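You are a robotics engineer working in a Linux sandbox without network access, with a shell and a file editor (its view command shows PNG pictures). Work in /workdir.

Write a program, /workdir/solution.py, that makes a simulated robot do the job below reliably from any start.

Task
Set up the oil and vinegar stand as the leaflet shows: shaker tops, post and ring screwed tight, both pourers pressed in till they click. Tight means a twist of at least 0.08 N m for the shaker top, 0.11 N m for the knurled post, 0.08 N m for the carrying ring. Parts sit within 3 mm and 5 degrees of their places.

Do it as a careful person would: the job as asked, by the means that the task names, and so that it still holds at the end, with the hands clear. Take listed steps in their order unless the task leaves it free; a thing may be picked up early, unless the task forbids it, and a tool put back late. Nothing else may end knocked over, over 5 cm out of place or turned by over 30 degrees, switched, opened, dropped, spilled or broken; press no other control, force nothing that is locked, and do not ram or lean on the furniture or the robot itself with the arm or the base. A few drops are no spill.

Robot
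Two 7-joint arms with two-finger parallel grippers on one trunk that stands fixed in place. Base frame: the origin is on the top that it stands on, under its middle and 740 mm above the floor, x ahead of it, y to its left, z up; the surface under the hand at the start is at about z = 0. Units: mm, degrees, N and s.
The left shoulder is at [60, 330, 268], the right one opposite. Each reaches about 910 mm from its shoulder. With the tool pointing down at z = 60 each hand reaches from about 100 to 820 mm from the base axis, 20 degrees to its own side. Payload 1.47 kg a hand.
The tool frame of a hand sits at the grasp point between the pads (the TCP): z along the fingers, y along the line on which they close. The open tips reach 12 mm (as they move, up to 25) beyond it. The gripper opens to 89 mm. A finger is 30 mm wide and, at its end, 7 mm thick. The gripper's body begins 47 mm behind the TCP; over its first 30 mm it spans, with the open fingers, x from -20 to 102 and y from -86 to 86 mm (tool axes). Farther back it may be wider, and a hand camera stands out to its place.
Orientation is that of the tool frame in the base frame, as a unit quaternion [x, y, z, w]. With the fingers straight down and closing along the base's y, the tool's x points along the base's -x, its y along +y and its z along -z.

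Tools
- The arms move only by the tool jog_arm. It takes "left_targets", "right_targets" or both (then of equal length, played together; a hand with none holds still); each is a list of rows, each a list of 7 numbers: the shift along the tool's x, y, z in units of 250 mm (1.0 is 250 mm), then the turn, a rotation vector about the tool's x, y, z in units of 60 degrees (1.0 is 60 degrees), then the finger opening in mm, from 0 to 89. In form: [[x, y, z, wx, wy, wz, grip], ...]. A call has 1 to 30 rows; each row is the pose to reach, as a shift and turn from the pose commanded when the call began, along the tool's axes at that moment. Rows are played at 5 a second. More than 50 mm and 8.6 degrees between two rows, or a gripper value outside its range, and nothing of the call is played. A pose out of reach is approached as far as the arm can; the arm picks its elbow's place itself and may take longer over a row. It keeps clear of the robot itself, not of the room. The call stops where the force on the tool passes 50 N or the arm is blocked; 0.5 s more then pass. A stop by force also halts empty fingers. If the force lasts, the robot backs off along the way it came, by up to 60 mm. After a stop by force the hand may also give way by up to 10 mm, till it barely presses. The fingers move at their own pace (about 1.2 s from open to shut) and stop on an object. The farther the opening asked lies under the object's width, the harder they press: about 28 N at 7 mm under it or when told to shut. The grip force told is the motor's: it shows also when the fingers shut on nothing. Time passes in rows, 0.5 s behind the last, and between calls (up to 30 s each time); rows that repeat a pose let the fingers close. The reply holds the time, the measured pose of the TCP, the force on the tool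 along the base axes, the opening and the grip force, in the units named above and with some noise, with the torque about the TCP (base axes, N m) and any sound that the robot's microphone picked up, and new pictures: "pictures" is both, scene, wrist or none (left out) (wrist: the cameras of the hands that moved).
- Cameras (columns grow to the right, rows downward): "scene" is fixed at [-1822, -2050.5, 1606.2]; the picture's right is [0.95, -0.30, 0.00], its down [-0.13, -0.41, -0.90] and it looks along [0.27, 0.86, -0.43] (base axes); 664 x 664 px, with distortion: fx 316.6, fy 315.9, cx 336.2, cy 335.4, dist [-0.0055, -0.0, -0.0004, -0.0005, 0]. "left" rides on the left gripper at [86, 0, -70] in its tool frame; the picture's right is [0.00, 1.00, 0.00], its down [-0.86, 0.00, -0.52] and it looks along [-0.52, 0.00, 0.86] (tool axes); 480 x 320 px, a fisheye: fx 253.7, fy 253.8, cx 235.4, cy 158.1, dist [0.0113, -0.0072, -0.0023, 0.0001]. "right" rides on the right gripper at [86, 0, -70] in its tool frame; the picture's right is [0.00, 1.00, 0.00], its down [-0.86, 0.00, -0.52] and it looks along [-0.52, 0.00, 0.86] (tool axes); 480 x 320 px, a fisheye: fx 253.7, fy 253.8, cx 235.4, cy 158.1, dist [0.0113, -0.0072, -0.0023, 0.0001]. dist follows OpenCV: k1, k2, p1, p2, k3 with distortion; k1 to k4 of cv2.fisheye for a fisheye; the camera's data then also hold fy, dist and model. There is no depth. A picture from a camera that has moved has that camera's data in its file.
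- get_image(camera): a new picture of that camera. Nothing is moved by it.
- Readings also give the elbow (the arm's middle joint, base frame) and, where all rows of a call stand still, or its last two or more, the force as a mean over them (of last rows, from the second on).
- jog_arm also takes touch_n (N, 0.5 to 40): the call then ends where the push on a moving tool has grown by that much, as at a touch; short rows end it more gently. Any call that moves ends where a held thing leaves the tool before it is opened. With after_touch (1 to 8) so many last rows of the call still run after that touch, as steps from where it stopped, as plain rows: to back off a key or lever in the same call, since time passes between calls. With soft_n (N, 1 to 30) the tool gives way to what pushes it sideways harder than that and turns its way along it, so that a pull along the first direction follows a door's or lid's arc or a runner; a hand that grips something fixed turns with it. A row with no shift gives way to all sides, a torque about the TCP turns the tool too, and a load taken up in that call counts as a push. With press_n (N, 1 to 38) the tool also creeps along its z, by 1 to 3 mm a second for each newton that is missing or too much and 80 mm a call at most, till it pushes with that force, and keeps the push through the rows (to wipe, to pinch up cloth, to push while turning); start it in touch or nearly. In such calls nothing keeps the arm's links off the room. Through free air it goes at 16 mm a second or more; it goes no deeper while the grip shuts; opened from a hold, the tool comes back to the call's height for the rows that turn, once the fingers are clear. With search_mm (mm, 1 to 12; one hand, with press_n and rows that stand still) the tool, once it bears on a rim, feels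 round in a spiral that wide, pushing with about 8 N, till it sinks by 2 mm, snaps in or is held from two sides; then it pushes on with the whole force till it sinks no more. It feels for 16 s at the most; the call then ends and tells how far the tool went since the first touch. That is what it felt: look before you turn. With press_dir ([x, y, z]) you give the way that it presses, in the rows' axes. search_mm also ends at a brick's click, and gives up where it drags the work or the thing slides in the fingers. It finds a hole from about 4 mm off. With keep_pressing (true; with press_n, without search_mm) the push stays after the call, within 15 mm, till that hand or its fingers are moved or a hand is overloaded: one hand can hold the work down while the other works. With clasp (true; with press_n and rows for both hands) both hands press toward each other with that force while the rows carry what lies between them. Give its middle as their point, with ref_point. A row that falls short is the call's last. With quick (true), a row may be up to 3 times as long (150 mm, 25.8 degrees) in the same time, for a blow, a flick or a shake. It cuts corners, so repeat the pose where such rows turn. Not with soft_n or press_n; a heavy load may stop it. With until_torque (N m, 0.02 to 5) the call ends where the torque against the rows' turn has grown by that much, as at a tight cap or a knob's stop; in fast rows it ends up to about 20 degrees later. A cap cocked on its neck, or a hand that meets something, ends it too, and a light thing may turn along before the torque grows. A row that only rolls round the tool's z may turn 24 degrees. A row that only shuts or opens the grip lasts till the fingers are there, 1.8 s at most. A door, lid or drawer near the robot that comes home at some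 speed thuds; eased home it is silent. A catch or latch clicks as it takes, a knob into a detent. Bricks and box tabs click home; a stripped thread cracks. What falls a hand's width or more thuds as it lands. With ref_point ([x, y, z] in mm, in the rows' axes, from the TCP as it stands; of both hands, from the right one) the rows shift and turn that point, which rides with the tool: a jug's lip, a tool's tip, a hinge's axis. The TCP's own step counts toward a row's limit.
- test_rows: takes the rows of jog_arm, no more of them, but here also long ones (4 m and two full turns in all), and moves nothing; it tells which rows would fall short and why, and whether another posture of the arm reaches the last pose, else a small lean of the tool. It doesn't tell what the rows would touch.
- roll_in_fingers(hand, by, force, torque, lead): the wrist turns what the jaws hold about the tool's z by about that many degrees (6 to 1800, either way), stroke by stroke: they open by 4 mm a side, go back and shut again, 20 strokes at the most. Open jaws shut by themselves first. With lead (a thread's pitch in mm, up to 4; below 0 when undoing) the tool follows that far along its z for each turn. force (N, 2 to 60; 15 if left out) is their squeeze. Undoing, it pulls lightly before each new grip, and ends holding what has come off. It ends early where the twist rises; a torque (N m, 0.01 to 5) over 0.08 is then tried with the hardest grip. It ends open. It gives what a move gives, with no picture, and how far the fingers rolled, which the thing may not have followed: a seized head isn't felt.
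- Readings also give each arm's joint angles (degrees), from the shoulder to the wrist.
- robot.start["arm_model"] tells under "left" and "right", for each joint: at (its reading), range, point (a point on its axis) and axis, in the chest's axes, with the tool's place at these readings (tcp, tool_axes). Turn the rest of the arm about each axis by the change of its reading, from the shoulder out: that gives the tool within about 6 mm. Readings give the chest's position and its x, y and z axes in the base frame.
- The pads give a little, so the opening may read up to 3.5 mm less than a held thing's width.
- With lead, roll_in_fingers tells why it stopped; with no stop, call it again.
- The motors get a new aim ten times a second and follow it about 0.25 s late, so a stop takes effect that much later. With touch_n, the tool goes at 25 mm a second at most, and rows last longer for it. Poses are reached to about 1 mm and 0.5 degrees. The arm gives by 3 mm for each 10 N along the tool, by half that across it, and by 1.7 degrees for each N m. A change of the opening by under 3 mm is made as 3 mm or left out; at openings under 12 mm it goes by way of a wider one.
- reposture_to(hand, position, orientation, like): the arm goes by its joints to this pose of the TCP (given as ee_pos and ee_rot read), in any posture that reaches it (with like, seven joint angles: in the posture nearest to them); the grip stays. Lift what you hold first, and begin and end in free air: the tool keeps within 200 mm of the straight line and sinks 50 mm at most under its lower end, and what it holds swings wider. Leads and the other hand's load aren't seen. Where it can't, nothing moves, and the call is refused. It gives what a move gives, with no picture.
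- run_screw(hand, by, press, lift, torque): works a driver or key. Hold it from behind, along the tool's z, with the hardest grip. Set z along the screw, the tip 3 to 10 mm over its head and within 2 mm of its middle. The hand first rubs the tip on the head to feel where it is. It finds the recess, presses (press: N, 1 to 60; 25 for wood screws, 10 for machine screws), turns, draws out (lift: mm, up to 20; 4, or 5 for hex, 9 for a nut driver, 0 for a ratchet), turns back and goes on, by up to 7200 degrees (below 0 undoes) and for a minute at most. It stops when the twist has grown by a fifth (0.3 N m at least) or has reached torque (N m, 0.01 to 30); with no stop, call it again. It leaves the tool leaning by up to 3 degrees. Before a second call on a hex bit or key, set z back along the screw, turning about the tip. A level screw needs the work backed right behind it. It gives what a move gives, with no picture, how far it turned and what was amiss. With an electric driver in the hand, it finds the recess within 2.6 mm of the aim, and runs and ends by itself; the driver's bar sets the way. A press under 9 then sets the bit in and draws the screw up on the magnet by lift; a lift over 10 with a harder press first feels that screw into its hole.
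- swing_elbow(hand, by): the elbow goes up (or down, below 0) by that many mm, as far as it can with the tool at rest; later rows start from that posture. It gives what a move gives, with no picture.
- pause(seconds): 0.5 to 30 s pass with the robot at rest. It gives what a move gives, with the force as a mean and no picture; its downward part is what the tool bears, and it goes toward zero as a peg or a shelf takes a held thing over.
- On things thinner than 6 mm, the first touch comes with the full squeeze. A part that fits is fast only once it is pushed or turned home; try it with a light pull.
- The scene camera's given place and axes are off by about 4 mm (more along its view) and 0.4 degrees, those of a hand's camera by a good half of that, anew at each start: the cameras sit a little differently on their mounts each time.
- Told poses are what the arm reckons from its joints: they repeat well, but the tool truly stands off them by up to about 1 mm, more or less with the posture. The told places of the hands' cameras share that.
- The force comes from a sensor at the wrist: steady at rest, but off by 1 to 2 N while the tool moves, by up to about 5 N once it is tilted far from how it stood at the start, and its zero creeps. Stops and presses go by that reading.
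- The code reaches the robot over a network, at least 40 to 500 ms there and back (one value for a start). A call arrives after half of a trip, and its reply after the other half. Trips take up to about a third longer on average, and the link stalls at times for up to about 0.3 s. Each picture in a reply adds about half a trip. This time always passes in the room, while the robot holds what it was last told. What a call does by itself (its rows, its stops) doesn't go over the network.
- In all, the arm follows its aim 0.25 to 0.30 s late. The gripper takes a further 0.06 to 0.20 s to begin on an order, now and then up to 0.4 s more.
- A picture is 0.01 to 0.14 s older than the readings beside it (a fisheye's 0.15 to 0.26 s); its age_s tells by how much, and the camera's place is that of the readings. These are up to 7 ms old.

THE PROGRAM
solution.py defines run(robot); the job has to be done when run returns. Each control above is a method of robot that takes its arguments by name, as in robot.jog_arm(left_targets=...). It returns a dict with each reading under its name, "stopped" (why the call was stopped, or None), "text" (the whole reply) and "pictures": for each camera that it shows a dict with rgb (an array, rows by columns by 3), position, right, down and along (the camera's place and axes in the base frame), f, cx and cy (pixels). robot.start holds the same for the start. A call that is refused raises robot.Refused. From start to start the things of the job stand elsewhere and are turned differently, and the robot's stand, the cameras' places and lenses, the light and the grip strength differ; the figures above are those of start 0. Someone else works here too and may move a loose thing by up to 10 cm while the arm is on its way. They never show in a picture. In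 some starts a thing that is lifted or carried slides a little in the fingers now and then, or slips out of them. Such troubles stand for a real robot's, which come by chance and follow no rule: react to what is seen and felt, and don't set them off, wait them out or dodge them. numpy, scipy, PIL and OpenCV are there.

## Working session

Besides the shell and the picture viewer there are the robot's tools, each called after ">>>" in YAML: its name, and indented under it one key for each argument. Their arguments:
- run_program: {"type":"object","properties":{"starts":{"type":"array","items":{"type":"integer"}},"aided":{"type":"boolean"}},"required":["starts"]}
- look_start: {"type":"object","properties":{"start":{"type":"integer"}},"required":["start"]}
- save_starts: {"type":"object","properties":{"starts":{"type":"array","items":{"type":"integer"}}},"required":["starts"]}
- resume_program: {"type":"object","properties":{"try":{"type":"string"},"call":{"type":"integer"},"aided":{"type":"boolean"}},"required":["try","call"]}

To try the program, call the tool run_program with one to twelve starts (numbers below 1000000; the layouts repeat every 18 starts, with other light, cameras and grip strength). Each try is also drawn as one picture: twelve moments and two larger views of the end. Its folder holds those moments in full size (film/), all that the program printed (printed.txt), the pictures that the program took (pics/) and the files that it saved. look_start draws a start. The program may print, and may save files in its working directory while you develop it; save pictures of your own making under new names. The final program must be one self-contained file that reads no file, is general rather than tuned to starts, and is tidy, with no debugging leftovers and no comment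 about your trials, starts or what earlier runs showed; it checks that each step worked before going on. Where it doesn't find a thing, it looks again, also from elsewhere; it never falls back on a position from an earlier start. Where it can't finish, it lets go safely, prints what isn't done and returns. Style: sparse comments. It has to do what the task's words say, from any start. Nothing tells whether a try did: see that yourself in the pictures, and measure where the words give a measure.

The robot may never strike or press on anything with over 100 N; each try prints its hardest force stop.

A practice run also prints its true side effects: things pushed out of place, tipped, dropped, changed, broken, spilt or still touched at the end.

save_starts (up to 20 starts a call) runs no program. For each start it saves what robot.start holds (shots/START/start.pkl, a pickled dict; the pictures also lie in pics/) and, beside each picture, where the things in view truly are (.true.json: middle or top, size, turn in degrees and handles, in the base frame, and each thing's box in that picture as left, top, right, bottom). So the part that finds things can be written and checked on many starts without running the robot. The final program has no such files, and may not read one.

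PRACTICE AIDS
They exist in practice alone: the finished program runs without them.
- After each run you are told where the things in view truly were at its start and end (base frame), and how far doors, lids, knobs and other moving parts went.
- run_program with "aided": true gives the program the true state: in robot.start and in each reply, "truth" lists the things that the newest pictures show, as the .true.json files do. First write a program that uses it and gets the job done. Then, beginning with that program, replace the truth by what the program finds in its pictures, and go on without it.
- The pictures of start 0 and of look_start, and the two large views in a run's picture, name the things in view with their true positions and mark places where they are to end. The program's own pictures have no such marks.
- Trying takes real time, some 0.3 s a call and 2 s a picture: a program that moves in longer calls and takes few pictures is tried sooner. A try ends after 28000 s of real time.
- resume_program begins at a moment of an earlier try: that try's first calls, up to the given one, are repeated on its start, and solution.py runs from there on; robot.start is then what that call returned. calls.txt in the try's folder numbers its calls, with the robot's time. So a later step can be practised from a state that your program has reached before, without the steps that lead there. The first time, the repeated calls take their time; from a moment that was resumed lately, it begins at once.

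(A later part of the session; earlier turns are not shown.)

>>> run_program:
  starts: [50,51]
  aided: true

```text
start 50: the program ran to its end; ended at 1077 s after 569 calls; force stops 0; side effects: none; picture: runs/047_start50/film.png
truly, at the start (base frame, mm): salt shaker middle [107.0, 3.0, 29.0], turned -96.0 degrees; pepper shaker middle [185.0, -148.0, 29.0], turned 60.0 degrees; oil bottle middle [340.0, 135.0, 58.0], turned 91.0 degrees; vinegar bottle middle [214.0, -40.0, 58.0], turned 88.0 degrees; shaker top middle [343.0, -356.0, 9.0], turned 94.0 degrees; shaker top middle [711.0, -308.0, 9.0], turned 141.0 degrees; knurled post middle [530.0, -285.0, 75.0], turned -42.0 degrees; carrying ring middle [489.0, -313.0, 7.0], turned 35.0 degrees; pourer middle [401.0, -459.0, 11.0], turned 62.0 degrees; pourer middle [657.0, -461.0, 11.0], turned -128.0 degrees; marble plinth middle [392.0, -173.0, 20.0], turned -45.0 degrees; leaflet middle [692.0, -7.0, 133.0], turned -38.0 degrees; fittings block middle [574.0, -326.0, 10.0], turned -42.0 degrees
truly, at the end (base frame, mm): salt shaker middle [335.0, -167.0, 49.0], turned -136.0 degrees; pepper shaker middle [399.0, -231.0, 49.0], turned 136.0 degrees; oil bottle middle [373.0, -111.0, 78.0], turned 12.0 degrees; vinegar bottle middle [455.0, -193.0, 78.0], turned 173.0 degrees; shaker top middle [335.0, -167.0, 77.0], turned -42.0 degrees; shaker top middle [399.0, -231.0, 77.0], turned -87.0 degrees; knurled post middle [401.0, -165.0, 90.0], turned -38.0 degrees; carrying ring middle [401.0, -165.0, 179.0], turned -45.0 degrees; pourer middle [373.0, -111.0, 151.0], turned 138.0 degrees; pourer middle [455.0, -193.0, 151.0], turned -13.0 degrees
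9 lose salt shaker in plan_grasp [107.4   5.4  29. ] truth [107.0, 3.0, 29.0] -96.0 0 err [ 0.4  2.4 -0. ]
9 the salt shaker is not where it was
11 refound salt shaker 2 0.94 [117.9 -18.3  28.9] 0.0 truth [118.0, -19.0, 29.0] -95.0 0 err [-0.1  0.7 -0.1]
14 lose pepper shaker in plan_grasp [ 186.5 -146.4   29. ] truth [185.0, -148.0, 29.0] 60.0 0 err [ 1.5  1.6 -0. ]
14 the pepper shaker is not where it was
16 refound pepper shaker 2 0.9 [ 184.8 -147.    28.9] 0.0 truth [185.0, -148.0, 29.0] 60.0 0 err [-0.2  1.  -0.1]
19 lose shaker top in plan_grasp [ 344.8 -356.1    8.4] truth [343.0, -356.0, 9.0] 94.0 0 err [ 1.8 -0.1 -0.6]
19 the shaker top is not where it was
21 refound shaker top 2 0.86 [ 341.6 -387.     8.3] 0.0 truth [341.0, -386.0, 9.0] 94.0 0 err [ 0.6 -1.  -0.7]
22 stopped in row 7 (right hand): the held thing left the tool; the commanded pose is now the measured one
22 lose shaker top in back_off [ 340.9 -386.1   32.9] truth [341.0, -386.0, 9.0] 94.0 0 err [-0.1 -0.1 23.9]
24 refound shaker top 2 0.86 [ 342.4 -386.6    8.3] 0.0 truth [343.0, -386.0, 9.0] 97.0 0 err [-0.6 -0.6 -0.7]
25 lose shaker top in look [ 342.4 -386.6    8.3] truth [356.0, -290.0, 9.0] 103.0 0 err [-13.6 -96.6  -0.7]
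27 refound shaker top 2 0.92 [ 356.5 -291.9    8.3] 0.0 truth [356.0, -290.0, 9.0] 103.0 0 err [ 0.5 -1.9 -0.7]
32 lose shaker top in plan_grasp [ 711.9 -308.1    8.4] truth [711.0, -308.0, 9.0] 141.0 0 err [ 0.9 -0.1 -0.6]
32 the shaker top is not where it was
34 refound shaker top 2 0.82 [ 716.8 -277.     8.4] 0.0 truth [717.0, -279.0, 9.0] 141.0 0 err [-0.2  2.  -0.6]
44 lose carrying ring in plan_grasp [ 490.3 -313.3    6.7] truth [489.0, -313.0, 7.0] 35.0 98 err [ 1.3 -0.3 -0.3]
44 the carrying ring is not where it was
46 refound carrying ring 2 0.89 [ 488.7 -317.9    6.7] 98.0 truth [489.0, -318.0, 7.0] 33.0 98 err [-0.3  0.1 -0.3]
59 lose pourer in plan_grasp [ 401.5 -457.3   11. ] truth [401.0, -459.0, 11.0] 62.0 90 err [0.5 1.7 0. ]
59 the pourer is not where it was
61 refound pourer 2 0.88 [ 394.8 -458.7   11. ] 90.0 truth [394.0, -462.0, 11.0] 167.0 90 err [0.8 3.3 0. ]
66 lose pourer in plan_grasp [ 656.8 -462.9   11. ] truth [657.0, -461.0, 11.0] -128.0 90 err [-0.2 -1.9  0. ]
66 the pourer is not where it was
68 refound pourer 2 0.77 [ 669.  -471.6   11. ] 90.0 truth [669.0, -471.0, 11.0] -39.0 90 err [ 0.  -0.6  0. ]
74 The stand is set up.
74 cpu 56.977921273

start 51: the program ran to its end; ended at 879 s after 548 calls; force stops 0; side effects: none; picture: runs/047_start51/film.png
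truly, at the start (base frame, mm): salt shaker middle [278.0, 133.0, 29.0], turned -73.0 degrees; pepper shaker middle [100.0, 32.0, 29.0], turned 1.0 degrees; oil bottle middle [425.0, 17.0, 58.0], turned 117.0 degrees; vinegar bottle middle [218.0, 215.0, 58.0], turned 102.0 degrees; shaker top middle [459.0, -298.0, 9.0], turned 122.0 degrees; shaker top middle [349.0, -181.0, 9.0], turned 13.0 degrees; knurled post middle [395.0, -121.0, 75.0], turned -43.0 degrees; carrying ring middle [617.0, -215.0, 7.0], turned -145.0 degrees; pourer middle [92.0, -199.0, 11.0], turned -120.0 degrees; pourer middle [534.0, -127.0, 11.0], turned -5.0 degrees; leaflet middle [435.0, 273.0, 133.0], turned -56.0 degrees; marble plinth middle [251.0, -32.0, 20.0], turned -45.0 degrees; fittings block middle [439.0, -161.0, 10.0], turned -43.0 degrees
truly, at the end (base frame, mm): salt shaker middle [194.0, -26.0, 49.0], turned -46.0 degrees; pepper shaker middle [258.0, -89.0, 49.0], turned 46.0 degrees; oil bottle middle [232.0, 30.0, 78.0], turned -99.0 degrees; vinegar bottle middle [313.0, -51.0, 78.0], turned 120.0 degrees; shaker top middle [194.0, -26.0, 77.0], turned 17.0 degrees; shaker top middle [258.0, -89.0, 77.0], turned -167.0 degrees; knurled post middle [259.0, -24.0, 90.0], turned -66.0 degrees; carrying ring middle [259.0, -24.0, 179.0], turned -47.0 degrees; pourer middle [313.0, -51.0, 151.0], turned -3.0 degrees; pourer middle [232.0, 30.0, 151.0], turned 110.0 degrees; leaflet middle [435.0, 273.0, 133.0], turned -56.0 degrees
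6 lose salt shaker in plan_grasp [278.  134.5  29. ] truth [278.0, 133.0, 29.0] -73.0 0 err [ 0.   1.5 -0. ]
6 the salt shaker is not where it was
8 refound salt shaker 2 0.96 [279.4 143.   28.9] 0.0 truth [279.0, 143.0, 29.0] -75.0 0 err [ 0.4  0.  -0.1]
10 dabs salt shaker 2
11 lose pepper shaker in plan_grasp [99.3 31.6 29. ] truth [100.0, 32.0, 29.0] 1.0 0 err [-0.7 -0.4 -0. ]
11 the pepper shaker is not where it was
14 refound pepper shaker 3 0.76 [114.6  44.8  29. ] 0.0 truth [115.0, 44.0, 29.0] 2.0 0 err [-0.4  0.8 -0. ]
17 lose shaker top in plan_grasp [ 458.5 -297.2    8.4] truth [459.0, -298.0, 9.0] 122.0 0 err [-0.5  0.8 -0.6]
17 the shaker top is not where it was
19 refound shaker top 2 0.92 [ 441.1 -274.6    8.3] 0.0 truth [442.0, -274.0, 9.0] 122.0 0 err [-0.9 -0.6 -0.7]
24 lose shaker top in plan_grasp [ 348.7 -180.2    8.3] truth [349.0, -181.0, 9.0] 13.0 0 err [-0.3  0.8 -0.7]
24 the shaker top is not where it was
26 refound shaker top 2 0.85 [ 328.4 -198.5    8.3] 0.0 truth [327.0, -199.0, 9.0] 13.0 0 err [ 1.4  0.5 -0.7]
36 lose carrying ring in plan_grasp [ 616.2 -215.5    6.7] truth [617.0, -215.0, 7.0] -145.0 98 err [-0.8 -0.5 -0.3]
36 the carrying ring is not where it was
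38 refound carrying ring 2 0.87 [ 592.6 -199.1    6.7] 98.0 truth [592.0, -200.0, 7.0] -145.0 98 err [ 0.6  0.9 -0.3]
49 lose pourer in plan_grasp [ 536.4 -127.3   11. ] truth [534.0, -127.0, 11.0] -5.0 90 err [ 2.4 -0.3 -0. ]
49 the pourer is not where it was
51 refound pourer 2 0.8 [ 537.1 -121.6   11. ] 90.0 truth [535.0, -121.0, 11.0] 89.0 90 err [ 2.1 -0.6 -0. ]
56 lose pourer in plan_grasp [  90.8 -199.5   11. ] truth [92.0, -199.0, 11.0] -120.0 90 err [-1.2 -0.5  0. ]
56 the pourer is not where it was
58 refound pourer 2 0.94 [  73.  -193.8   11. ] 90.0 truth [72.0, -193.0, 11.0] 171.0 90 err [ 1.  -0.8  0. ]
59 out of reach
67 The stand is set up.
67 cpu 58.024412133
```

```bash
cd /workdir && cat dev/build.sh && wc -l src/*.py && dev/build.sh && wc -l solution.py
```

```text
#!/bin/bash
cd /workdir; cat src/*.py > solution.py; for f in "$@"; do cat dev/$f.py >> solution.py; done; python -m py_compile solution.py && wc -l solution.py
   81 src/a_geom.py
  221 src/b_shapes.py
  181 src/c_arm.py
  159 src/d_view.py
  107 src/e_parts.py
  243 src/f_cell.py
  121 src/g_find.py
  237 src/h_sight.py
  354 src/j_job.py
 1704 total
1704 solution.py
1704 solution.py
```

```bash
cd /workdir && cat src/a_geom.py src/b_shapes.py src/c_arm.py src/d_view.py
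```

```text
"""Sets up the oil and vinegar stand: finds the parts with the hand cameras, then fits them in the leaflet's order."""
from collections import Counter, namedtuple
from copy import copy

import cv2
import numpy as np
from scipy.sparse.csgraph import dijkstra
from scipy.spatial.distance import cdist
from scipy.spatial.transform import Rotation

HANDS = ('left', 'right')
OPEN = 89.0
FRONT, WALL = -390, 490  # the table's edges, from the middle of the stand
UP = np.array([0, 0, 1.])
RNG = np.random.default_rng(0)


class Trouble(Exception):
    """A step did not go as planned."""


# ---------------------------------------------------------------- poses (4 x 4, mm and degrees)

def unit(v):
    return v / (np.linalg.norm(v, axis=-1, keepdims=True) + 1e-12)


def frame(position=(0, 0, 0), turn=(0, 0, 0)):
    position, turn = np.broadcast_arrays(np.asarray(position, float), np.asarray(turn, float))
    T = np.tile(np.eye(4), turn.shape[:-1] + (1, 1))
    T[..., :3, :3] = Rotation.from_rotvec(np.radians(turn).reshape(-1, 3)).as_matrix().reshape(turn.shape + (3,))
    T[..., :3, 3] = position
    return T


def at(x=0, y=0, z=0):
    return frame(np.stack(np.broadcast_arrays(x, y, z), -1))


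def rot_y(angle):
    return frame(turn=np.multiply.outer(angle, [0, 1, 0]))


def rot_z(angle):
    return frame(turn=np.multiply.outer(angle, [0, 0, 1]))


def turn_of(T):
    return Rotation.from_matrix(T[..., :3, :3]).as_rotvec(degrees=True)


def inv(T):
    return np.linalg.inv(T)


def apply(T, points):
    return points @ np.swapaxes(T[..., :3, :3], -1, -2) + T[..., None, :3, 3]


def length(v):
    return np.linalg.norm(v, axis=-1)


def angle_between(a, b):
    return np.degrees(np.arccos(np.clip(np.sum(unit(a) * unit(b), -1), -1, 1)))


def pointing_down(yaw, pitch=0):
    """A positive pitch raises the camera's side of the hand."""
    return rot_z(yaw) @ rot_y(180 + np.asarray(pitch))


def between(A, B, step, angle):
    """Poses on the straight way from A to B, without A."""
    D = inv(A) @ B
    shift, turn = D[:3, 3], turn_of(D)
    n = int(max(length(shift) / step, length(turn) / angle)) + 1
    share = np.arange(1, n + 1)[:, None] / n
    return A @ frame(share * shift, share * turn)


# ---------------------------------------------------------------- shapes

WHITE, BLACK, GREEN, RED, BRASS, WOOD, TABLE, FINGER, HOLE, UNSEEN, INNER = range(11)
# How a material stands out at its outline: the change of red, green and blue. The first four take any contrast.
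OUTLINED = (FINGER,)
TINTS = np.zeros((11, 3))
TINTS[[BRASS, WOOD, FINGER, HOLE]] = [.7, .7, -1.4], [1.4, -.7, -.7], [-.6, -.6, -.6], [-.6, -.6, -.6]


def slab(x0, x1, y0, y1, z0, z1, kind=WHITE):
    """A solid is an upright box or cone: middle x, y, z, half sizes, lower and upper radius, material."""
    return [(x0 + x1) / 2, (y0 + y1) / 2, (z0 + z1) / 2, abs(x1 - x0) / 2, abs(y1 - y0) / 2, (z1 - z0) / 2, 0, 0, kind]


def square(half, z0, z1, kind=WHITE, x=0, y=0):
    return slab(x - half, x + half, y - half, y + half, z0, z1, kind)


def drum(r, z0, z1, kind=WHITE, x=0, y=0):
    return [x, y, (z0 + z1) / 2, 0, 0, (z1 - z0) / 2, r, r, kind]


def cones(outline, kind=WHITE):
    return [[0, 0, (z0 + z1) / 2, 0, 0, (z1 - z0) / 2, r0, r1, kind] for (r0, z0), (r1, z1) in zip(outline, outline[1:])]


def distance_to(solids, points):
    d = points[:, None] - solids[:, :3]
    radius = solids[:, 6] + (solids[:, 7] - solids[:, 6]) * np.clip(.5 + .5 * d[..., 2] / solids[:, 5], 0, 1)
    dx, dy, dz = np.moveaxis(np.abs(d) - solids[:, 3:6], -1, 0)
    across = np.hypot(np.maximum(dx, 0), np.maximum(dy, 0)) + np.minimum(np.maximum(dx, dy), 0) - radius
    return (np.hypot(np.maximum(across, 0), np.maximum(dz, 0)) + np.minimum(np.maximum(across, dz), 0)).min(-1)


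def along_line(a, b, spacing):
    n = max(1, int(length(b - a) / spacing))
    return a + (np.arange(n)[:, None] + .5) / n * (b - a)


def round_about(radius, spacing):
    a = np.linspace(0, 2 * np.pi, max(8, int(2 * np.pi * radius / spacing)), endpoint=False)
    return np.c_[np.cos(a), np.sin(a), 0 * a]


def on_solids(solids, turns, heights):
    """Points on the walls of the solids, at so many turns round them and at heights from -1 to 1."""
    ring = np.c_[np.cos(2 * np.pi * turns), np.sin(2 * np.pi * turns), 0 * turns]
    radius = solids[..., 6] + (heights + 1) / 2 * (solids[..., 7] - solids[..., 6])
    box = ring / np.abs(ring).max(1, keepdims=True) + heights[:, None] * UP
    return solids[..., :3] + ring * radius[..., None] + box * solids[..., 3:6]


def solid_edges(solid, eye, spacing):
    """Rows of point, direction, outward direction and material along the edges of a solid that face the eye.
    A solid that hardly tapers has a rim at its wider end, a true cone has none."""
    middle, (a, b, c, r0, r1), kind = solid[:3], solid[3:8], int(solid[8])
    creases, lines = [], []
    if a:
        corners = middle + np.array([[a, b, 0], [-a, b, 0], [-a, -b, 0], [a, -b, 0]])
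        for p, q in zip(corners, np.roll(corners, 1, 0)):
            face = unit(np.cross(UP, q - p))
            creases += [(along_line(p, q, spacing) + c * end, face, end) for end in (UP, -UP)]
            creases.append((along_line(p - c * UP, p + c * UP, spacing), face, unit(p - q)))
    else:
        if abs(r1 - r0) < .2:
            ring = round_about(r0, spacing)
            creases += [(middle + r * ring + c * end, ring, end) for r, end in ((r1, UP), (r0, -UP)) if r == max(r0, r1)]
        e = eye - middle
        cosine = ((r0 + r1) / 2 + e[2] * (r1 - r0) / (2 * c)) / (np.hypot(*e[:2]) + 1e-9)
        for sign in (1, -1) if abs(cosine) < .98 else ():
            heading = np.arctan2(e[1], e[0]) + sign * np.arccos(cosine)
            side = np.array([np.cos(heading), np.sin(heading), 0])
            p, q = middle - c * UP + r0 * side, middle + c * UP + r1 * side
            lines.append((along_line(p, q, spacing), unit(q - p), side))
    for points, one, two in creases:
        points, one, two = np.broadcast_arrays(points, one, two)
        facing = [np.sum((eye - points) * face, 1) > 0 for face in (one, two)]
        keep = facing[0] ^ facing[1] if kind in OUTLINED else facing[0] | facing[1]
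        lines.append((points[keep], np.cross(one, two)[keep], one[keep] if kind == HOLE else (one + two)[keep]))
    return [np.hstack(np.broadcast_arrays(*line, kind))[:, :10] for line in lines]


class Thing:
    """A rigid thing made of solids, and perhaps a hoop (radius, wire radius, height) in its x-z plane.
    It may ride on a host. Its pose is None while it is not found. It counts as found in one of its rests
    when a share of its edges as great as its sharpness shows in the pictures."""
    host = hoop = last_seen = None
    rests, hunches = [at()], []
    sharpness, sheen, handled, front = .6, np.inf, False, FRONT

    def __init__(self, name, solids, pose=None):
        self.name, self.solids, self.local, hoop = name, np.array(solids, float), pose, self.hoop
        self.hull = self.solids
        if hoop:
            outer = hoop[0] + hoop[1]
            self.hull = np.vstack([self.solids, slab(-outer, outer, -hoop[1], hoop[1], hoop[2] - outer, hoop[2] + outer, BRASS)])
        half = self.hull[:, 3:6] + self.hull[:, 6:8].max(1, keepdims=True) * [1, 1, 0]
        self.low, self.high = (self.hull[:, :3] - half).min(0), (self.hull[:, :3] + half).max(0)
        self.shell = on_solids(self.hull[:, None], np.tile(np.arange(16) / 16, 3), np.repeat([-1, 0, 1], 16))
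        self.skin, self.skin_kinds = self.spread_skin(length(half) * np.where(self.hull[:, 8] <= TABLE, 1, 1e-6))

    def spread_skin(self, shares, n=64):
        """Points spread evenly just under the surface, and their materials."""
        i = np.arange(n)
        solids = self.hull[np.searchsorted(np.cumsum(shares) / shares.sum(), (i + .5) / n)]
        solids[:, 3:8] = np.maximum(.96 * solids[:, 3:8] - 1, solids[:, 3:8] / 2)
        points = on_solids(solids, i * .618, np.clip(4 * (i * .414 % 1) - 2, -1, 1))
        if self.hoop:
            on_hoop = solids[:, 3] > 0
            points[on_hoop] = self.hoop[0] * round_about(on_hoop.sum(), 6.28)[:, [0, 2, 1]] + [0, 0, self.hoop[2]]
        return points, solids[:, 8].astype(int)

    def posed_skin(self, poses):
        """The skin's points, and which show their material: a shiny thing mirrors the table but for its top."""
        points = apply(poses, self.skin)
        return points, points[..., 2] > points[..., 2].max(-1, keepdims=True) - self.sheen

    @property
    def pose(self):
        if self.host is None:
            return self.local
        return None if self.host.pose is None else self.host.pose @ self.local

    @pose.setter
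    def pose(self, pose):
        self.local = pose if self.host is None else inv(self.host.pose) @ pose

    def place_on(self, base):
        """The pose on a thing that carries this one, directly or not; None if it does not."""
        if self is base:
            return at()
        below = self.host.place_on(base) if isinstance(self.host, Thing) else None
        return None if below is None else below @ self.local

    def ride_on(self, host):
        pose, self.host = self.pose, host
        self.pose = pose

    @property
    def middle(self):
        return apply(self.pose, (self.low + self.high)[None] / 2)[0]

    def distance(self, points, far=100, solids=None):
        local = apply(inv(self.pose), points.reshape(-1, 3))
        near = ((local > self.low - far) & (local < self.high + far)).all(1)
        d = np.full(len(local), 1e3)
        d[near] = distance_to(self.hull if solids is None else solids, local[near])
        return d.reshape(points.shape[:-1])

    def hides(self, points, eye):
        middle, size = self.middle, length(self.high - self.low) / 2
        way = unit(eye - points)
        nearest = np.sum((middle - points) * way, 1)
        passing = length(points + nearest[:, None] * way - middle) < size
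        steps = np.maximum(nearest[passing, None] - size, 0) + np.linspace(1, 2 * size, int(min(size, 70)))
        steps = np.minimum(steps, length(eye - points[passing])[:, None])
        hidden = np.zeros(len(points), bool)
        samples = points[passing, None] + steps[..., None] * way[passing, None]
        hidden[passing] = (self.distance(samples, 0, self.solids) < -.3).any(1)
        return hidden

    def edges(self, eye, spacing):
        out = [line for solid in self.solids if solid[8] not in (TABLE, UNSEEN) for line in solid_edges(solid, eye, spacing)]
        if self.hoop:
            ring = round_about(self.hoop[0], spacing)[:, [0, 2, 1]]
            core, tangent = ring * self.hoop[0] + [0, 0, self.hoop[2]], np.cross(ring, [0, 1, 0])
            for side in np.multiply.outer([1, -1], unit(np.cross(tangent, eye - core))):
                out.append(np.hstack(np.broadcast_arrays(core + self.hoop[1] * side, tangent, side, BRASS))[:, :10])
        return np.vstack(out)

    def balls(self):
        out = []
        for x, y, z, a, b, c, r0, r1, _ in self.hull:
            r = max(a, b, r0, r1)
            if c > 2:
                out += [[x, y, z + dz, r] for dz in np.linspace(-1, 1, int(c / r) + 1) * max(c - r, 0)]
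        return np.array(out)


class Ground:
    """The table with things on it, as a map of heights."""

    def __init__(self, things):
        self.heights = np.zeros((2000, 2000), np.float32)
        for points in sorted((p for thing in things for p in apply(thing.pose, thing.shell)), key=lambda p: p[:, 2].max()):
            cv2.fillConvexPoly(self.heights, cv2.convexHull(np.int32(points[:, :2] + 1000)), points[:, 2].max())

    def depth(self, points):
        """How far the points lie under the surface."""
        x, y = np.moveaxis(np.int32(points[..., :2] + 1000).clip(0, 1999), -1, 0)
        return self.heights[y, x] - points[..., 2]

    def settle(self, thing, poses):
        return at(z=self.depth(apply(poses, thing.skin)).max(-1) + 1) @ poses


def tip_reach(opening):
    """How far the finger tips lie beyond the TCP."""
    return np.sqrt(55 ** 2 - (opening / 2 - 9) ** 2) - 30


FINGER_ENDS = [slab(-15.35, 14.15, side * 44.9 + .4, side * 52.5 + .4, -6.4, 11.6, FINGER) for side in (1, -1)]


def hand_solids(opening):
    tip, y = tip_reach(opening), opening / 2
    return [slab(-22, 22, -50, 50, -120, -58)] + [solid for side in (1, -1) for solid in (
        slab(-16.5, 16.5, side * (y - .5), side * (y + 12), tip - 50, tip + 1),
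        slab(-20, 20, side * (y + 1), side * (y + 44), tip - 110, tip - 42))]


def hand_balls(opening):
    tip, y = tip_reach(opening), opening / 2
    finger = [[x, y + 3.5, tip - 3.5, 3.5] for x in (-12, 0, 12)]
    finger += [[x, y + 6.5, tip - dz, 7] for x in (-9, 9) for dz in (18, 32, 46)]
    finger += [[0, y + 12, tip - 58, 15], [0, y + 31, tip - 73, 16], [0, 30, -68, 24], [0, 22, -110, 32]]
    body = [[0, 0, -68, 24], [-38, 0, -101, 24], [88, 0, -80, 24], [58, 0, -110, 18], [0, 0, -155, 48],
            [0, 0, -205, 42], [0, 0, -250, 45]]
    return np.vstack([finger, np.multiply(finger, [1, -1, 1, 1]), body])


# ---------------------------------------------------------------- arms

FOLDED = np.array([0, -45, 0, 125, 0, 100, 0.])


class Arm:
    """One arm's kinematics, with the third joint kept still (at zero the elbow is up), and its jog commands."""

    def __init__(self, robot, side, readings):
        self.robot, self.side, self.readings = robot, side, readings
        model = readings['arm_model'][side]
        chest = at(*readings['chest position'])
        chest[:3, :3] = np.transpose(readings['chest axes'])
        self.zero = np.array(model['at'])
        self.limits = np.array(model['range']) + [4, -4]
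        self.limits[5, 0] = 12
        self.points = apply(chest, np.array(model['point']))
        self.axes = unit(np.array(model['axis']) @ chest[:3, :3].T)
        self.cross = np.cross(np.eye(3), self.axes[:, None])
        tool = at(*model['tcp'])
        tool[:3, :3] = np.transpose(model['tool_axes'])
        self.tool = chest @ tool
        self.base = self.points[0] * [1, 1, 0]
        self.outward = np.sign(self.forward(FOLDED[None])[2][0, 3, 1] * self.base[1])
        self.aim, self.grip = self.pose, min(self.width, OPEN)
        self.load = self.hold = self.held_width = self.grasp = None
        self.heard = ''
        self.parked, self.failed = FOLDED, np.zeros((0, 7))

    def read(self, name):
        return np.array(self.readings[f'{self.side}_{name}'], float)

    @property
    def pose(self):
        return frame(self.read('ee_pos'), Rotation.from_quat(self.read('ee_rot')).as_rotvec(degrees=True))

    @property
    def joints(self):
        return self.read('joint angles')

    @property
    def width(self):
        return float(self.read('width'))

    def forward(self, q):
        """Tool poses, joint points and joint axes for rows of joint angles."""
        a = np.radians(q - self.zero)[:, :, None, None]
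        turns = np.eye(3) + np.sin(a) * self.cross + (1 - np.cos(a)) * (self.cross @ self.cross)
        T = np.tile(np.eye(4), (len(q), 1, 1))
        points, axes = np.empty((2, len(q), 7, 3))
        R, t = T[:, :3, :3], T[:, :3, 3]
        for i in range(7):
            points[:, i], axes[:, i] = R @ self.points[i] + t, R @ self.axes[i]
            R[:] = R @ turns[:, i]
            t[:] = points[:, i] - R @ self.points[i]
        return T @ self.tool, points, axes

    def facing(self, points):
        d = points - self.base
        return np.degrees(np.arctan2(d[..., 1], d[..., 0])) * np.sign(self.axes[0, 2])

    def solve(self, poses, seed=None):
        """Joint angles for the poses, and which of the poses are within reach."""
        poses = poses.reshape(-1, 4, 4)
        q = np.zeros((len(poses), 7)) + ([0, 0, 0, 105, 0, 75, 0] if seed is None else seed)
        if seed is None:
            q[:, 0] = self.facing(poses[:, :3, 3] - 250 * poses[:, :3, 2])
            T, _, axes = self.forward(q)
            D = inv(T) @ poses
            roll = np.degrees(np.arctan2(D[:, 1, 0] - D[:, 0, 1], D[:, 0, 0] + D[:, 1, 1]))
            q[:, 6] = roll * np.sign(np.sum(axes[:, 6] * T[:, :3, 2], 1))
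        left = np.arange(len(q))
        for _ in range(25):
            if not len(left):
                break
            T, points, axes = self.forward(q[left])
            miss = np.hstack([(poses[left, :3, 3] - T[:, :3, 3]) / 300, np.radians(turn_of(poses[left] @ inv(T)))])
            J = np.concatenate([np.cross(axes, T[:, None, :3, 3] - points) / 300, axes], 2)
            J[:, 2] = 0
            step = (J @ np.linalg.solve(J.transpose(0, 2, 1) @ J + 2e-3 * np.eye(6), miss[..., None]))[..., 0]
            q[left] += np.degrees(step / np.maximum(1, 2 * np.abs(step).max(1, keepdims=True)))
            left = left[np.abs(miss).max(1) > 5e-4]
        q = (q + 180) % 360 - 180
        ok = self.allows(q)
        ok[left] = False
        return q, ok

    def allows(self, q):
        return ((q > self.limits[:, 0]) & (q < self.limits[:, 1])).all(-1) & (q[..., 3] > 24)

    def shuns(self, q):
        """Whether the postures are close to one that the arm failed to take."""
        return (np.abs(q[:, None] - self.failed)[..., :6].max(-1) < 8).any(1)

    def links(self, q):
        """Tool poses, and balls round the upper arm and the forearm; the last two are housings that stand out sideways."""
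        T, points, axes = self.forward(q)
        shoulder, elbow, wrist = points[:, 1], points[:, 3], points[:, 5]
        bend = wrist + axes[:, 4] * np.sum((elbow - wrist) * axes[:, 4], 1, keepdims=True)
        centres = [wrist + (bend - wrist) * k for k in (0, .2, .4, .6, .8, 1)]
        centres += [elbow, points[:, 2], (points[:, 2] + shoulder) / 2, (wrist + T[:, :3, 3] - 247 * T[:, :3, 2]) / 2]
        centres += [elbow + 62 * self.outward * axes[:, 3], bend + 35 * self.outward * axes[:, 3]]
        return T, np.stack(centres, 1), np.array([55, 48, 48, 50, 50, 50, 62, 62, 68, 52, 48, 48.])

    def balls(self, q, opening, load=None):
        T, centres, radii = self.links(q)
        hand = hand_balls(opening) if load is None else np.vstack([hand_balls(opening), load])
        return np.hstack([centres, apply(T, hand[:, :3])]), np.r_[radii, hand[:, 3]]

    def load_balls(self):
        if self.load is None:
            return None
        balls = self.load.balls()
        return np.c_[apply(self.load.local, balls[:, :3]), balls[:, 3]]

    def spill_angle(self, q):
        if self.load is None or not self.load.spills:
            return np.zeros(len(q))
        return angle_between((self.forward(q)[0] @ self.load.local)[:, :3, 2], UP)

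    def levelled(self, q):
        """Postures near to these in which an open vessel in the hand stands upright."""
        if not self.spill_angle(q).any():
            return q
        poses = self.forward(q)[0]
        axis = (poses @ self.load.local)[:, :3, 2]
        righting = frame(turn=unit(np.cross(axis, UP)) * angle_between(axis, UP)[:, None])
        poses[:, :3, :3] = (righting @ poses)[:, :3, :3]
        q, ok = self.solve(poses, q)
        return q[ok]

    def call(self, tool, **options):
        try:
            reply = getattr(self.robot, tool)(**options)
        except self.robot.Refused as refusal:
            raise Trouble(f'{tool} was refused: {refusal}')
        self.readings.update(reply)
        self.heard += str(reply.get('heard', ''))
        return reply

    def lost_load(self):
        return self.load is not None and self.width < self.held_width - 4

    def jog(self, poses, hold=0, **options):
        """Plays the poses as rows. Returns the reply; only a stop that the options ask for is no trouble."""
        D = inv(self.aim) @ poses
        rows = np.c_[D[:, :3, 3] / 250, turn_of(D) / 60, np.full(len(D), self.grip)].tolist()
        reply = self.call('jog_arm', pictures='none', **{f'{self.side}_targets': rows + rows[-1:] * hold}, **options)
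        short = any('out of reach' in key for key in reply)
        self.aim = self.pose if reply['stopped'] or short or 'press_n' in options else poses[-1]
        if self.load is None and 'left the tool' in (reply['stopped'] or ''):
            return self.straight(poses[-1], step=10, **options)
        if reply['stopped'] and not ('asked' in reply['stopped'] or 'press_n' in options) or short:
            raise Trouble(reply['stopped'] or 'out of reach')
        return reply

    def follow(self, poses, hold=0, **options):
        for start in range(0, len(poses), 26):
            reply = self.jog(poses[start:start + 26], hold if start + 26 >= len(poses) else 0, **options)
            if reply['stopped']:
                break
        return reply

    def straight(self, pose, step=25, hold=0, **options):
        return self.follow(between(self.aim, pose, step, 5), hold, **options)

        self.grip = float(np.clip(opening, 0, OPEN))
        return self.jog(self.aim[None])

    def repose(self, q):
        pose = self.forward(q[None])[0][0]
        self.failed = np.vstack([self.failed, q])
        reply = self.call('reposture_to', hand=self.side, position=pose[:3, 3].tolist(), like=q.tolist(),
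                          orientation=Rotation.from_matrix(pose[:3, :3]).as_quat().tolist())
        self.failed = self.failed[:-1]
        self.aim = self.pose if reply['stopped'] else pose
        if reply['stopped'] or self.lost_load():
            raise Trouble(reply['stopped'] or f'the {self.load.name} slipped out')


# ---------------------------------------------------------------- pictures

SWELL = .3


def told_pose(picture):
    pose = at(*picture['position'])
    pose[:3, :3] = Rotation.from_matrix(np.transpose([picture[k] for k in ('right', 'down', 'along')])).as_matrix()
    return pose


class View:
    """One fisheye picture, with the camera's pose and the things that stood in its way."""

    def __init__(self, picture, pose, blockers=()):
        self.pose, self.blockers = pose, blockers
        self.focal, self.centre = np.array([picture['f'], picture['fy']]), np.array([picture['cx'], picture['cy']])
        self.lens = np.r_[picture['dist'][::-1], 1]
        self.image = 130 * np.log(cv2.GaussianBlur(np.asarray(picture['rgb'], np.float32), (0, 0), .6) + 30)

    @property
    def eye(self):
        return self.pose[:3, 3]

    def project(self, points):
        p = (points - self.eye) @ self.pose[:3, :3]
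        r = np.hypot(p[..., 0], p[..., 1]) + 1e-9
        angle = np.arctan2(r, p[..., 2])
        bent = angle * np.polyval(self.lens, np.minimum(angle, 1.2) ** 2)
        return p[..., :2] * (bent / r)[..., None] * self.focal + self.centre

    def pixels(self):
        return np.dstack(np.indices(self.image.shape[:2])[::-1])

    def rays(self):
        p = (self.pixels() - self.centre) / self.focal
        angle = bent = length(p)[..., None] + 1e-9
        for _ in range(3):
            angle = bent / np.polyval(self.lens, angle ** 2)
        return np.dstack([p * np.sin(angle) / bent, np.cos(angle)]) @ self.pose[:3, :3].T

    def inside(self, uv, border=3):
        size = np.array(self.image.shape[1::-1]) - 1
        return ((uv > border) & (uv < size - border)).all(-1) & (length((uv - self.centre) / self.focal) < 1.04)

    def sample(self, image, uv):
        uv = uv.astype(np.float32)
        return cv2.remap(image, uv[..., 0], uv[..., 1], cv2.INTER_LINEAR, borderMode=cv2.BORDER_REPLICATE)

    def silhouette(self, shells):
        mask = np.zeros(self.image.shape[:2], np.uint8)
        for points in shells:
            points = points[angle_between(points - self.eye, self.pose[:3, 2]) < 85]
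            if len(points) > 2:
                cv2.fillConvexPoly(mask, cv2.convexHull(np.rint(self.project(points)).astype(np.int32)), 1)
        return mask

    def covered(self, things, grow=2, kind=None):
        """The pixels that the things, or their solids of one kind, cover."""
        mask = np.zeros(self.image.shape[:2], np.uint8)
        for thing in things:
            shells = apply(thing.pose, thing.shell if kind is None else thing.shell[thing.hull[:, 8] == kind])
            mask |= self.silhouette(np.maximum(shells, [-np.inf, -np.inf, 0]))
        return cv2.dilate(mask, np.ones((2 * grow + 1,) * 2, np.uint8)) > 0

    def visible_edges(self, thing, others):
        spacing = max(1.5, length(thing.middle - self.eye) / 80)
        edges = thing.edges(apply(inv(thing.pose), self.eye[None])[0], spacing)
        world = apply(thing.pose, edges[:, :3])
        keep = self.inside(self.project(world))
        for blocker in [thing, *self.blockers, *others]:
            keep[keep] = ~blocker.hides(world[keep], self.eye)
        edges = edges[keep]
        uv, normals = self.outline(thing.pose, edges)
        for kind in np.unique(edges[:, 9]):
            body = self.silhouette(apply(thing.pose, thing.shell[:len(thing.solids)][thing.solids[:, 8] == kind]))
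            edges[(edges[:, 9] == kind) & (self.sample(body, (uv + 2 * normals)[None])[0] > 0), 9] = INNER
        return edges

    def outline(self, pose, edges):
        """Where the edge points fall, and their outward normals."""
        points, tangents, outward = np.hsplit(edges[:, :9], 3)
        uv, ahead, out = self.project(apply(pose, np.stack([points, points + .2 * tangents, points + .2 * outward])))
        normals = unit(ahead - uv) @ [[0, 1], [-1, 0]]
        return uv, normals * np.sign(np.sum(normals * (out - uv), 1, keepdims=True))

    def across_edges(self, pose, edges, reach):
        """The edge points' places and normals, and the contrast at half-pixel steps along these."""
        (uv, normals), tints = self.outline(pose, edges), TINTS[edges[:, 9].astype(int)]
        offsets = np.arange(-reach - .5, reach + .75, .5)
        colours = self.sample(self.image, uv[:, None] + offsets[:, None] * normals[:, None])
        if reach < 5:  # on the log scale a blurred edge would shift toward its dark side
            colours = np.exp(colours / 130)
            colours *= 130 / colours.mean(1, keepdims=True)
        drop = colours[:, :-2] - colours[:, 2:]
        plain = np.where(tints.any(1), .3, 1)[:, None] * length(drop)
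        return uv, normals, np.maximum(np.sum(drop * tints[:, None], -1), plain)


def nearest_edge(contrast):
    """Offset in pixels and contrast of the best peak near the middle of each row."""
    n, size = contrast.shape
    offsets = (np.arange(size) - size // 2) / 2
    peak = np.zeros((n, size))
    middle = contrast[:, 1:-1]
    peak[:, 1:-1] = middle * ((middle >= contrast[:, :-2]) & (middle > contrast[:, 2:]))
    best = np.clip(np.argmax(np.sqrt(peak) * np.exp(-offsets ** 2 / 4), 1), 1, size - 2)
    a, b, c = (contrast[np.arange(n), best + k] for k in (-1, 0, 1))
    return offsets[best] + np.clip((c - a) / (4 * (2 * b - a - c) + 1e-6), -.3, .3), peak[np.arange(n), best]


def fit(thing, views, sigma, pivot=None, others=()):
    """Moves the thing, by shifts and turns of about sigma in the pivot's axes, till its edges meet the pictures'.
    Returns the share of its visible edges that found one, or NaN if it is out of sight."""
    pivot = at(*thing.middle) if pivot is None else pivot
    start, sigma, move = inv(pivot) @ thing.pose, np.array(sigma, float), np.zeros(6)

    def posed(moves):
        return pivot @ frame(moves[..., :3] * sigma[:3], moves[..., 3:] * sigma[3:]) @ start

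    def measure(reach):
        slopes, contrasts = [], []
        for view, edges in seen:
            uv, normals, contrast = view.across_edges(thing.pose, edges, reach)
            shifted = view.project(apply(posed(move + .01 * np.eye(6)), edges[:, :3]))
            slopes.append(np.sum((shifted - uv) * normals, -1).T / .01)
            contrasts.append(contrast)
        return np.vstack(slopes), np.vstack(contrasts)

    for spread in (1.1, .3):
        seen = [(view, edges) for view in views if len(edges := view.visible_edges(thing, others))]
        if sum(len(edges) for _, edges in seen) < 12:
            return np.nan
        slopes, contrast = measure(40)
        some = RNG.permutation(len(slopes))[:350]
        slopes, contrast = slopes[some] * spread, contrast[some] / (contrast[some] + 20)
        scale, best = np.sqrt(np.mean(np.sum(slopes ** 2, 1))), np.zeros((1, 6))
        for share in (1, .35, .12):
            blur = np.clip(.5 * share * scale, 1, 5)
            score = cv2.GaussianBlur(contrast, (0, 1), blur) - .7 * cv2.GaussianBlur(contrast, (0, 1), 3 * blur + 4)
            trials = np.vstack([best, best[RNG.integers(len(best), size=1200)] + share * RNG.normal(size=(1200, 6))])
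            columns = np.clip(np.rint(2 * trials @ slopes.T + 80).astype(int), 0, 160)
            merit = score[np.arange(len(slopes)), columns].mean(1) - .001 * np.sum((move + spread * trials) ** 2, 1)
            best = trials[np.argsort(-merit)[:10]]
        move = move + spread * best[0]
        thing.pose = posed(move)
    for _ in range(4):
        slopes, contrast = measure(3)
        offset, strength = nearest_edge(contrast)
        weight = strength / (strength + 15) / (1 + (offset / .6) ** 2) ** 2
        weighted = slopes.T * weight
        # A shift of all edges outward or inward may be blur, so it tells little of the distance.
        weighted -= np.outer(weighted.sum(1), weight) / (weight.sum() + SWELL ** -2)
        move = move + np.linalg.solve(weighted @ slopes + np.eye(6), weighted @ offset - move)
        thing.pose = posed(move)
    inner = np.vstack([edges for _, edges in seen])[:, 9] == INNER
    return np.average((np.abs(offset) < 1) & (strength > 7), weights=np.where(inner, .3, 1))
```

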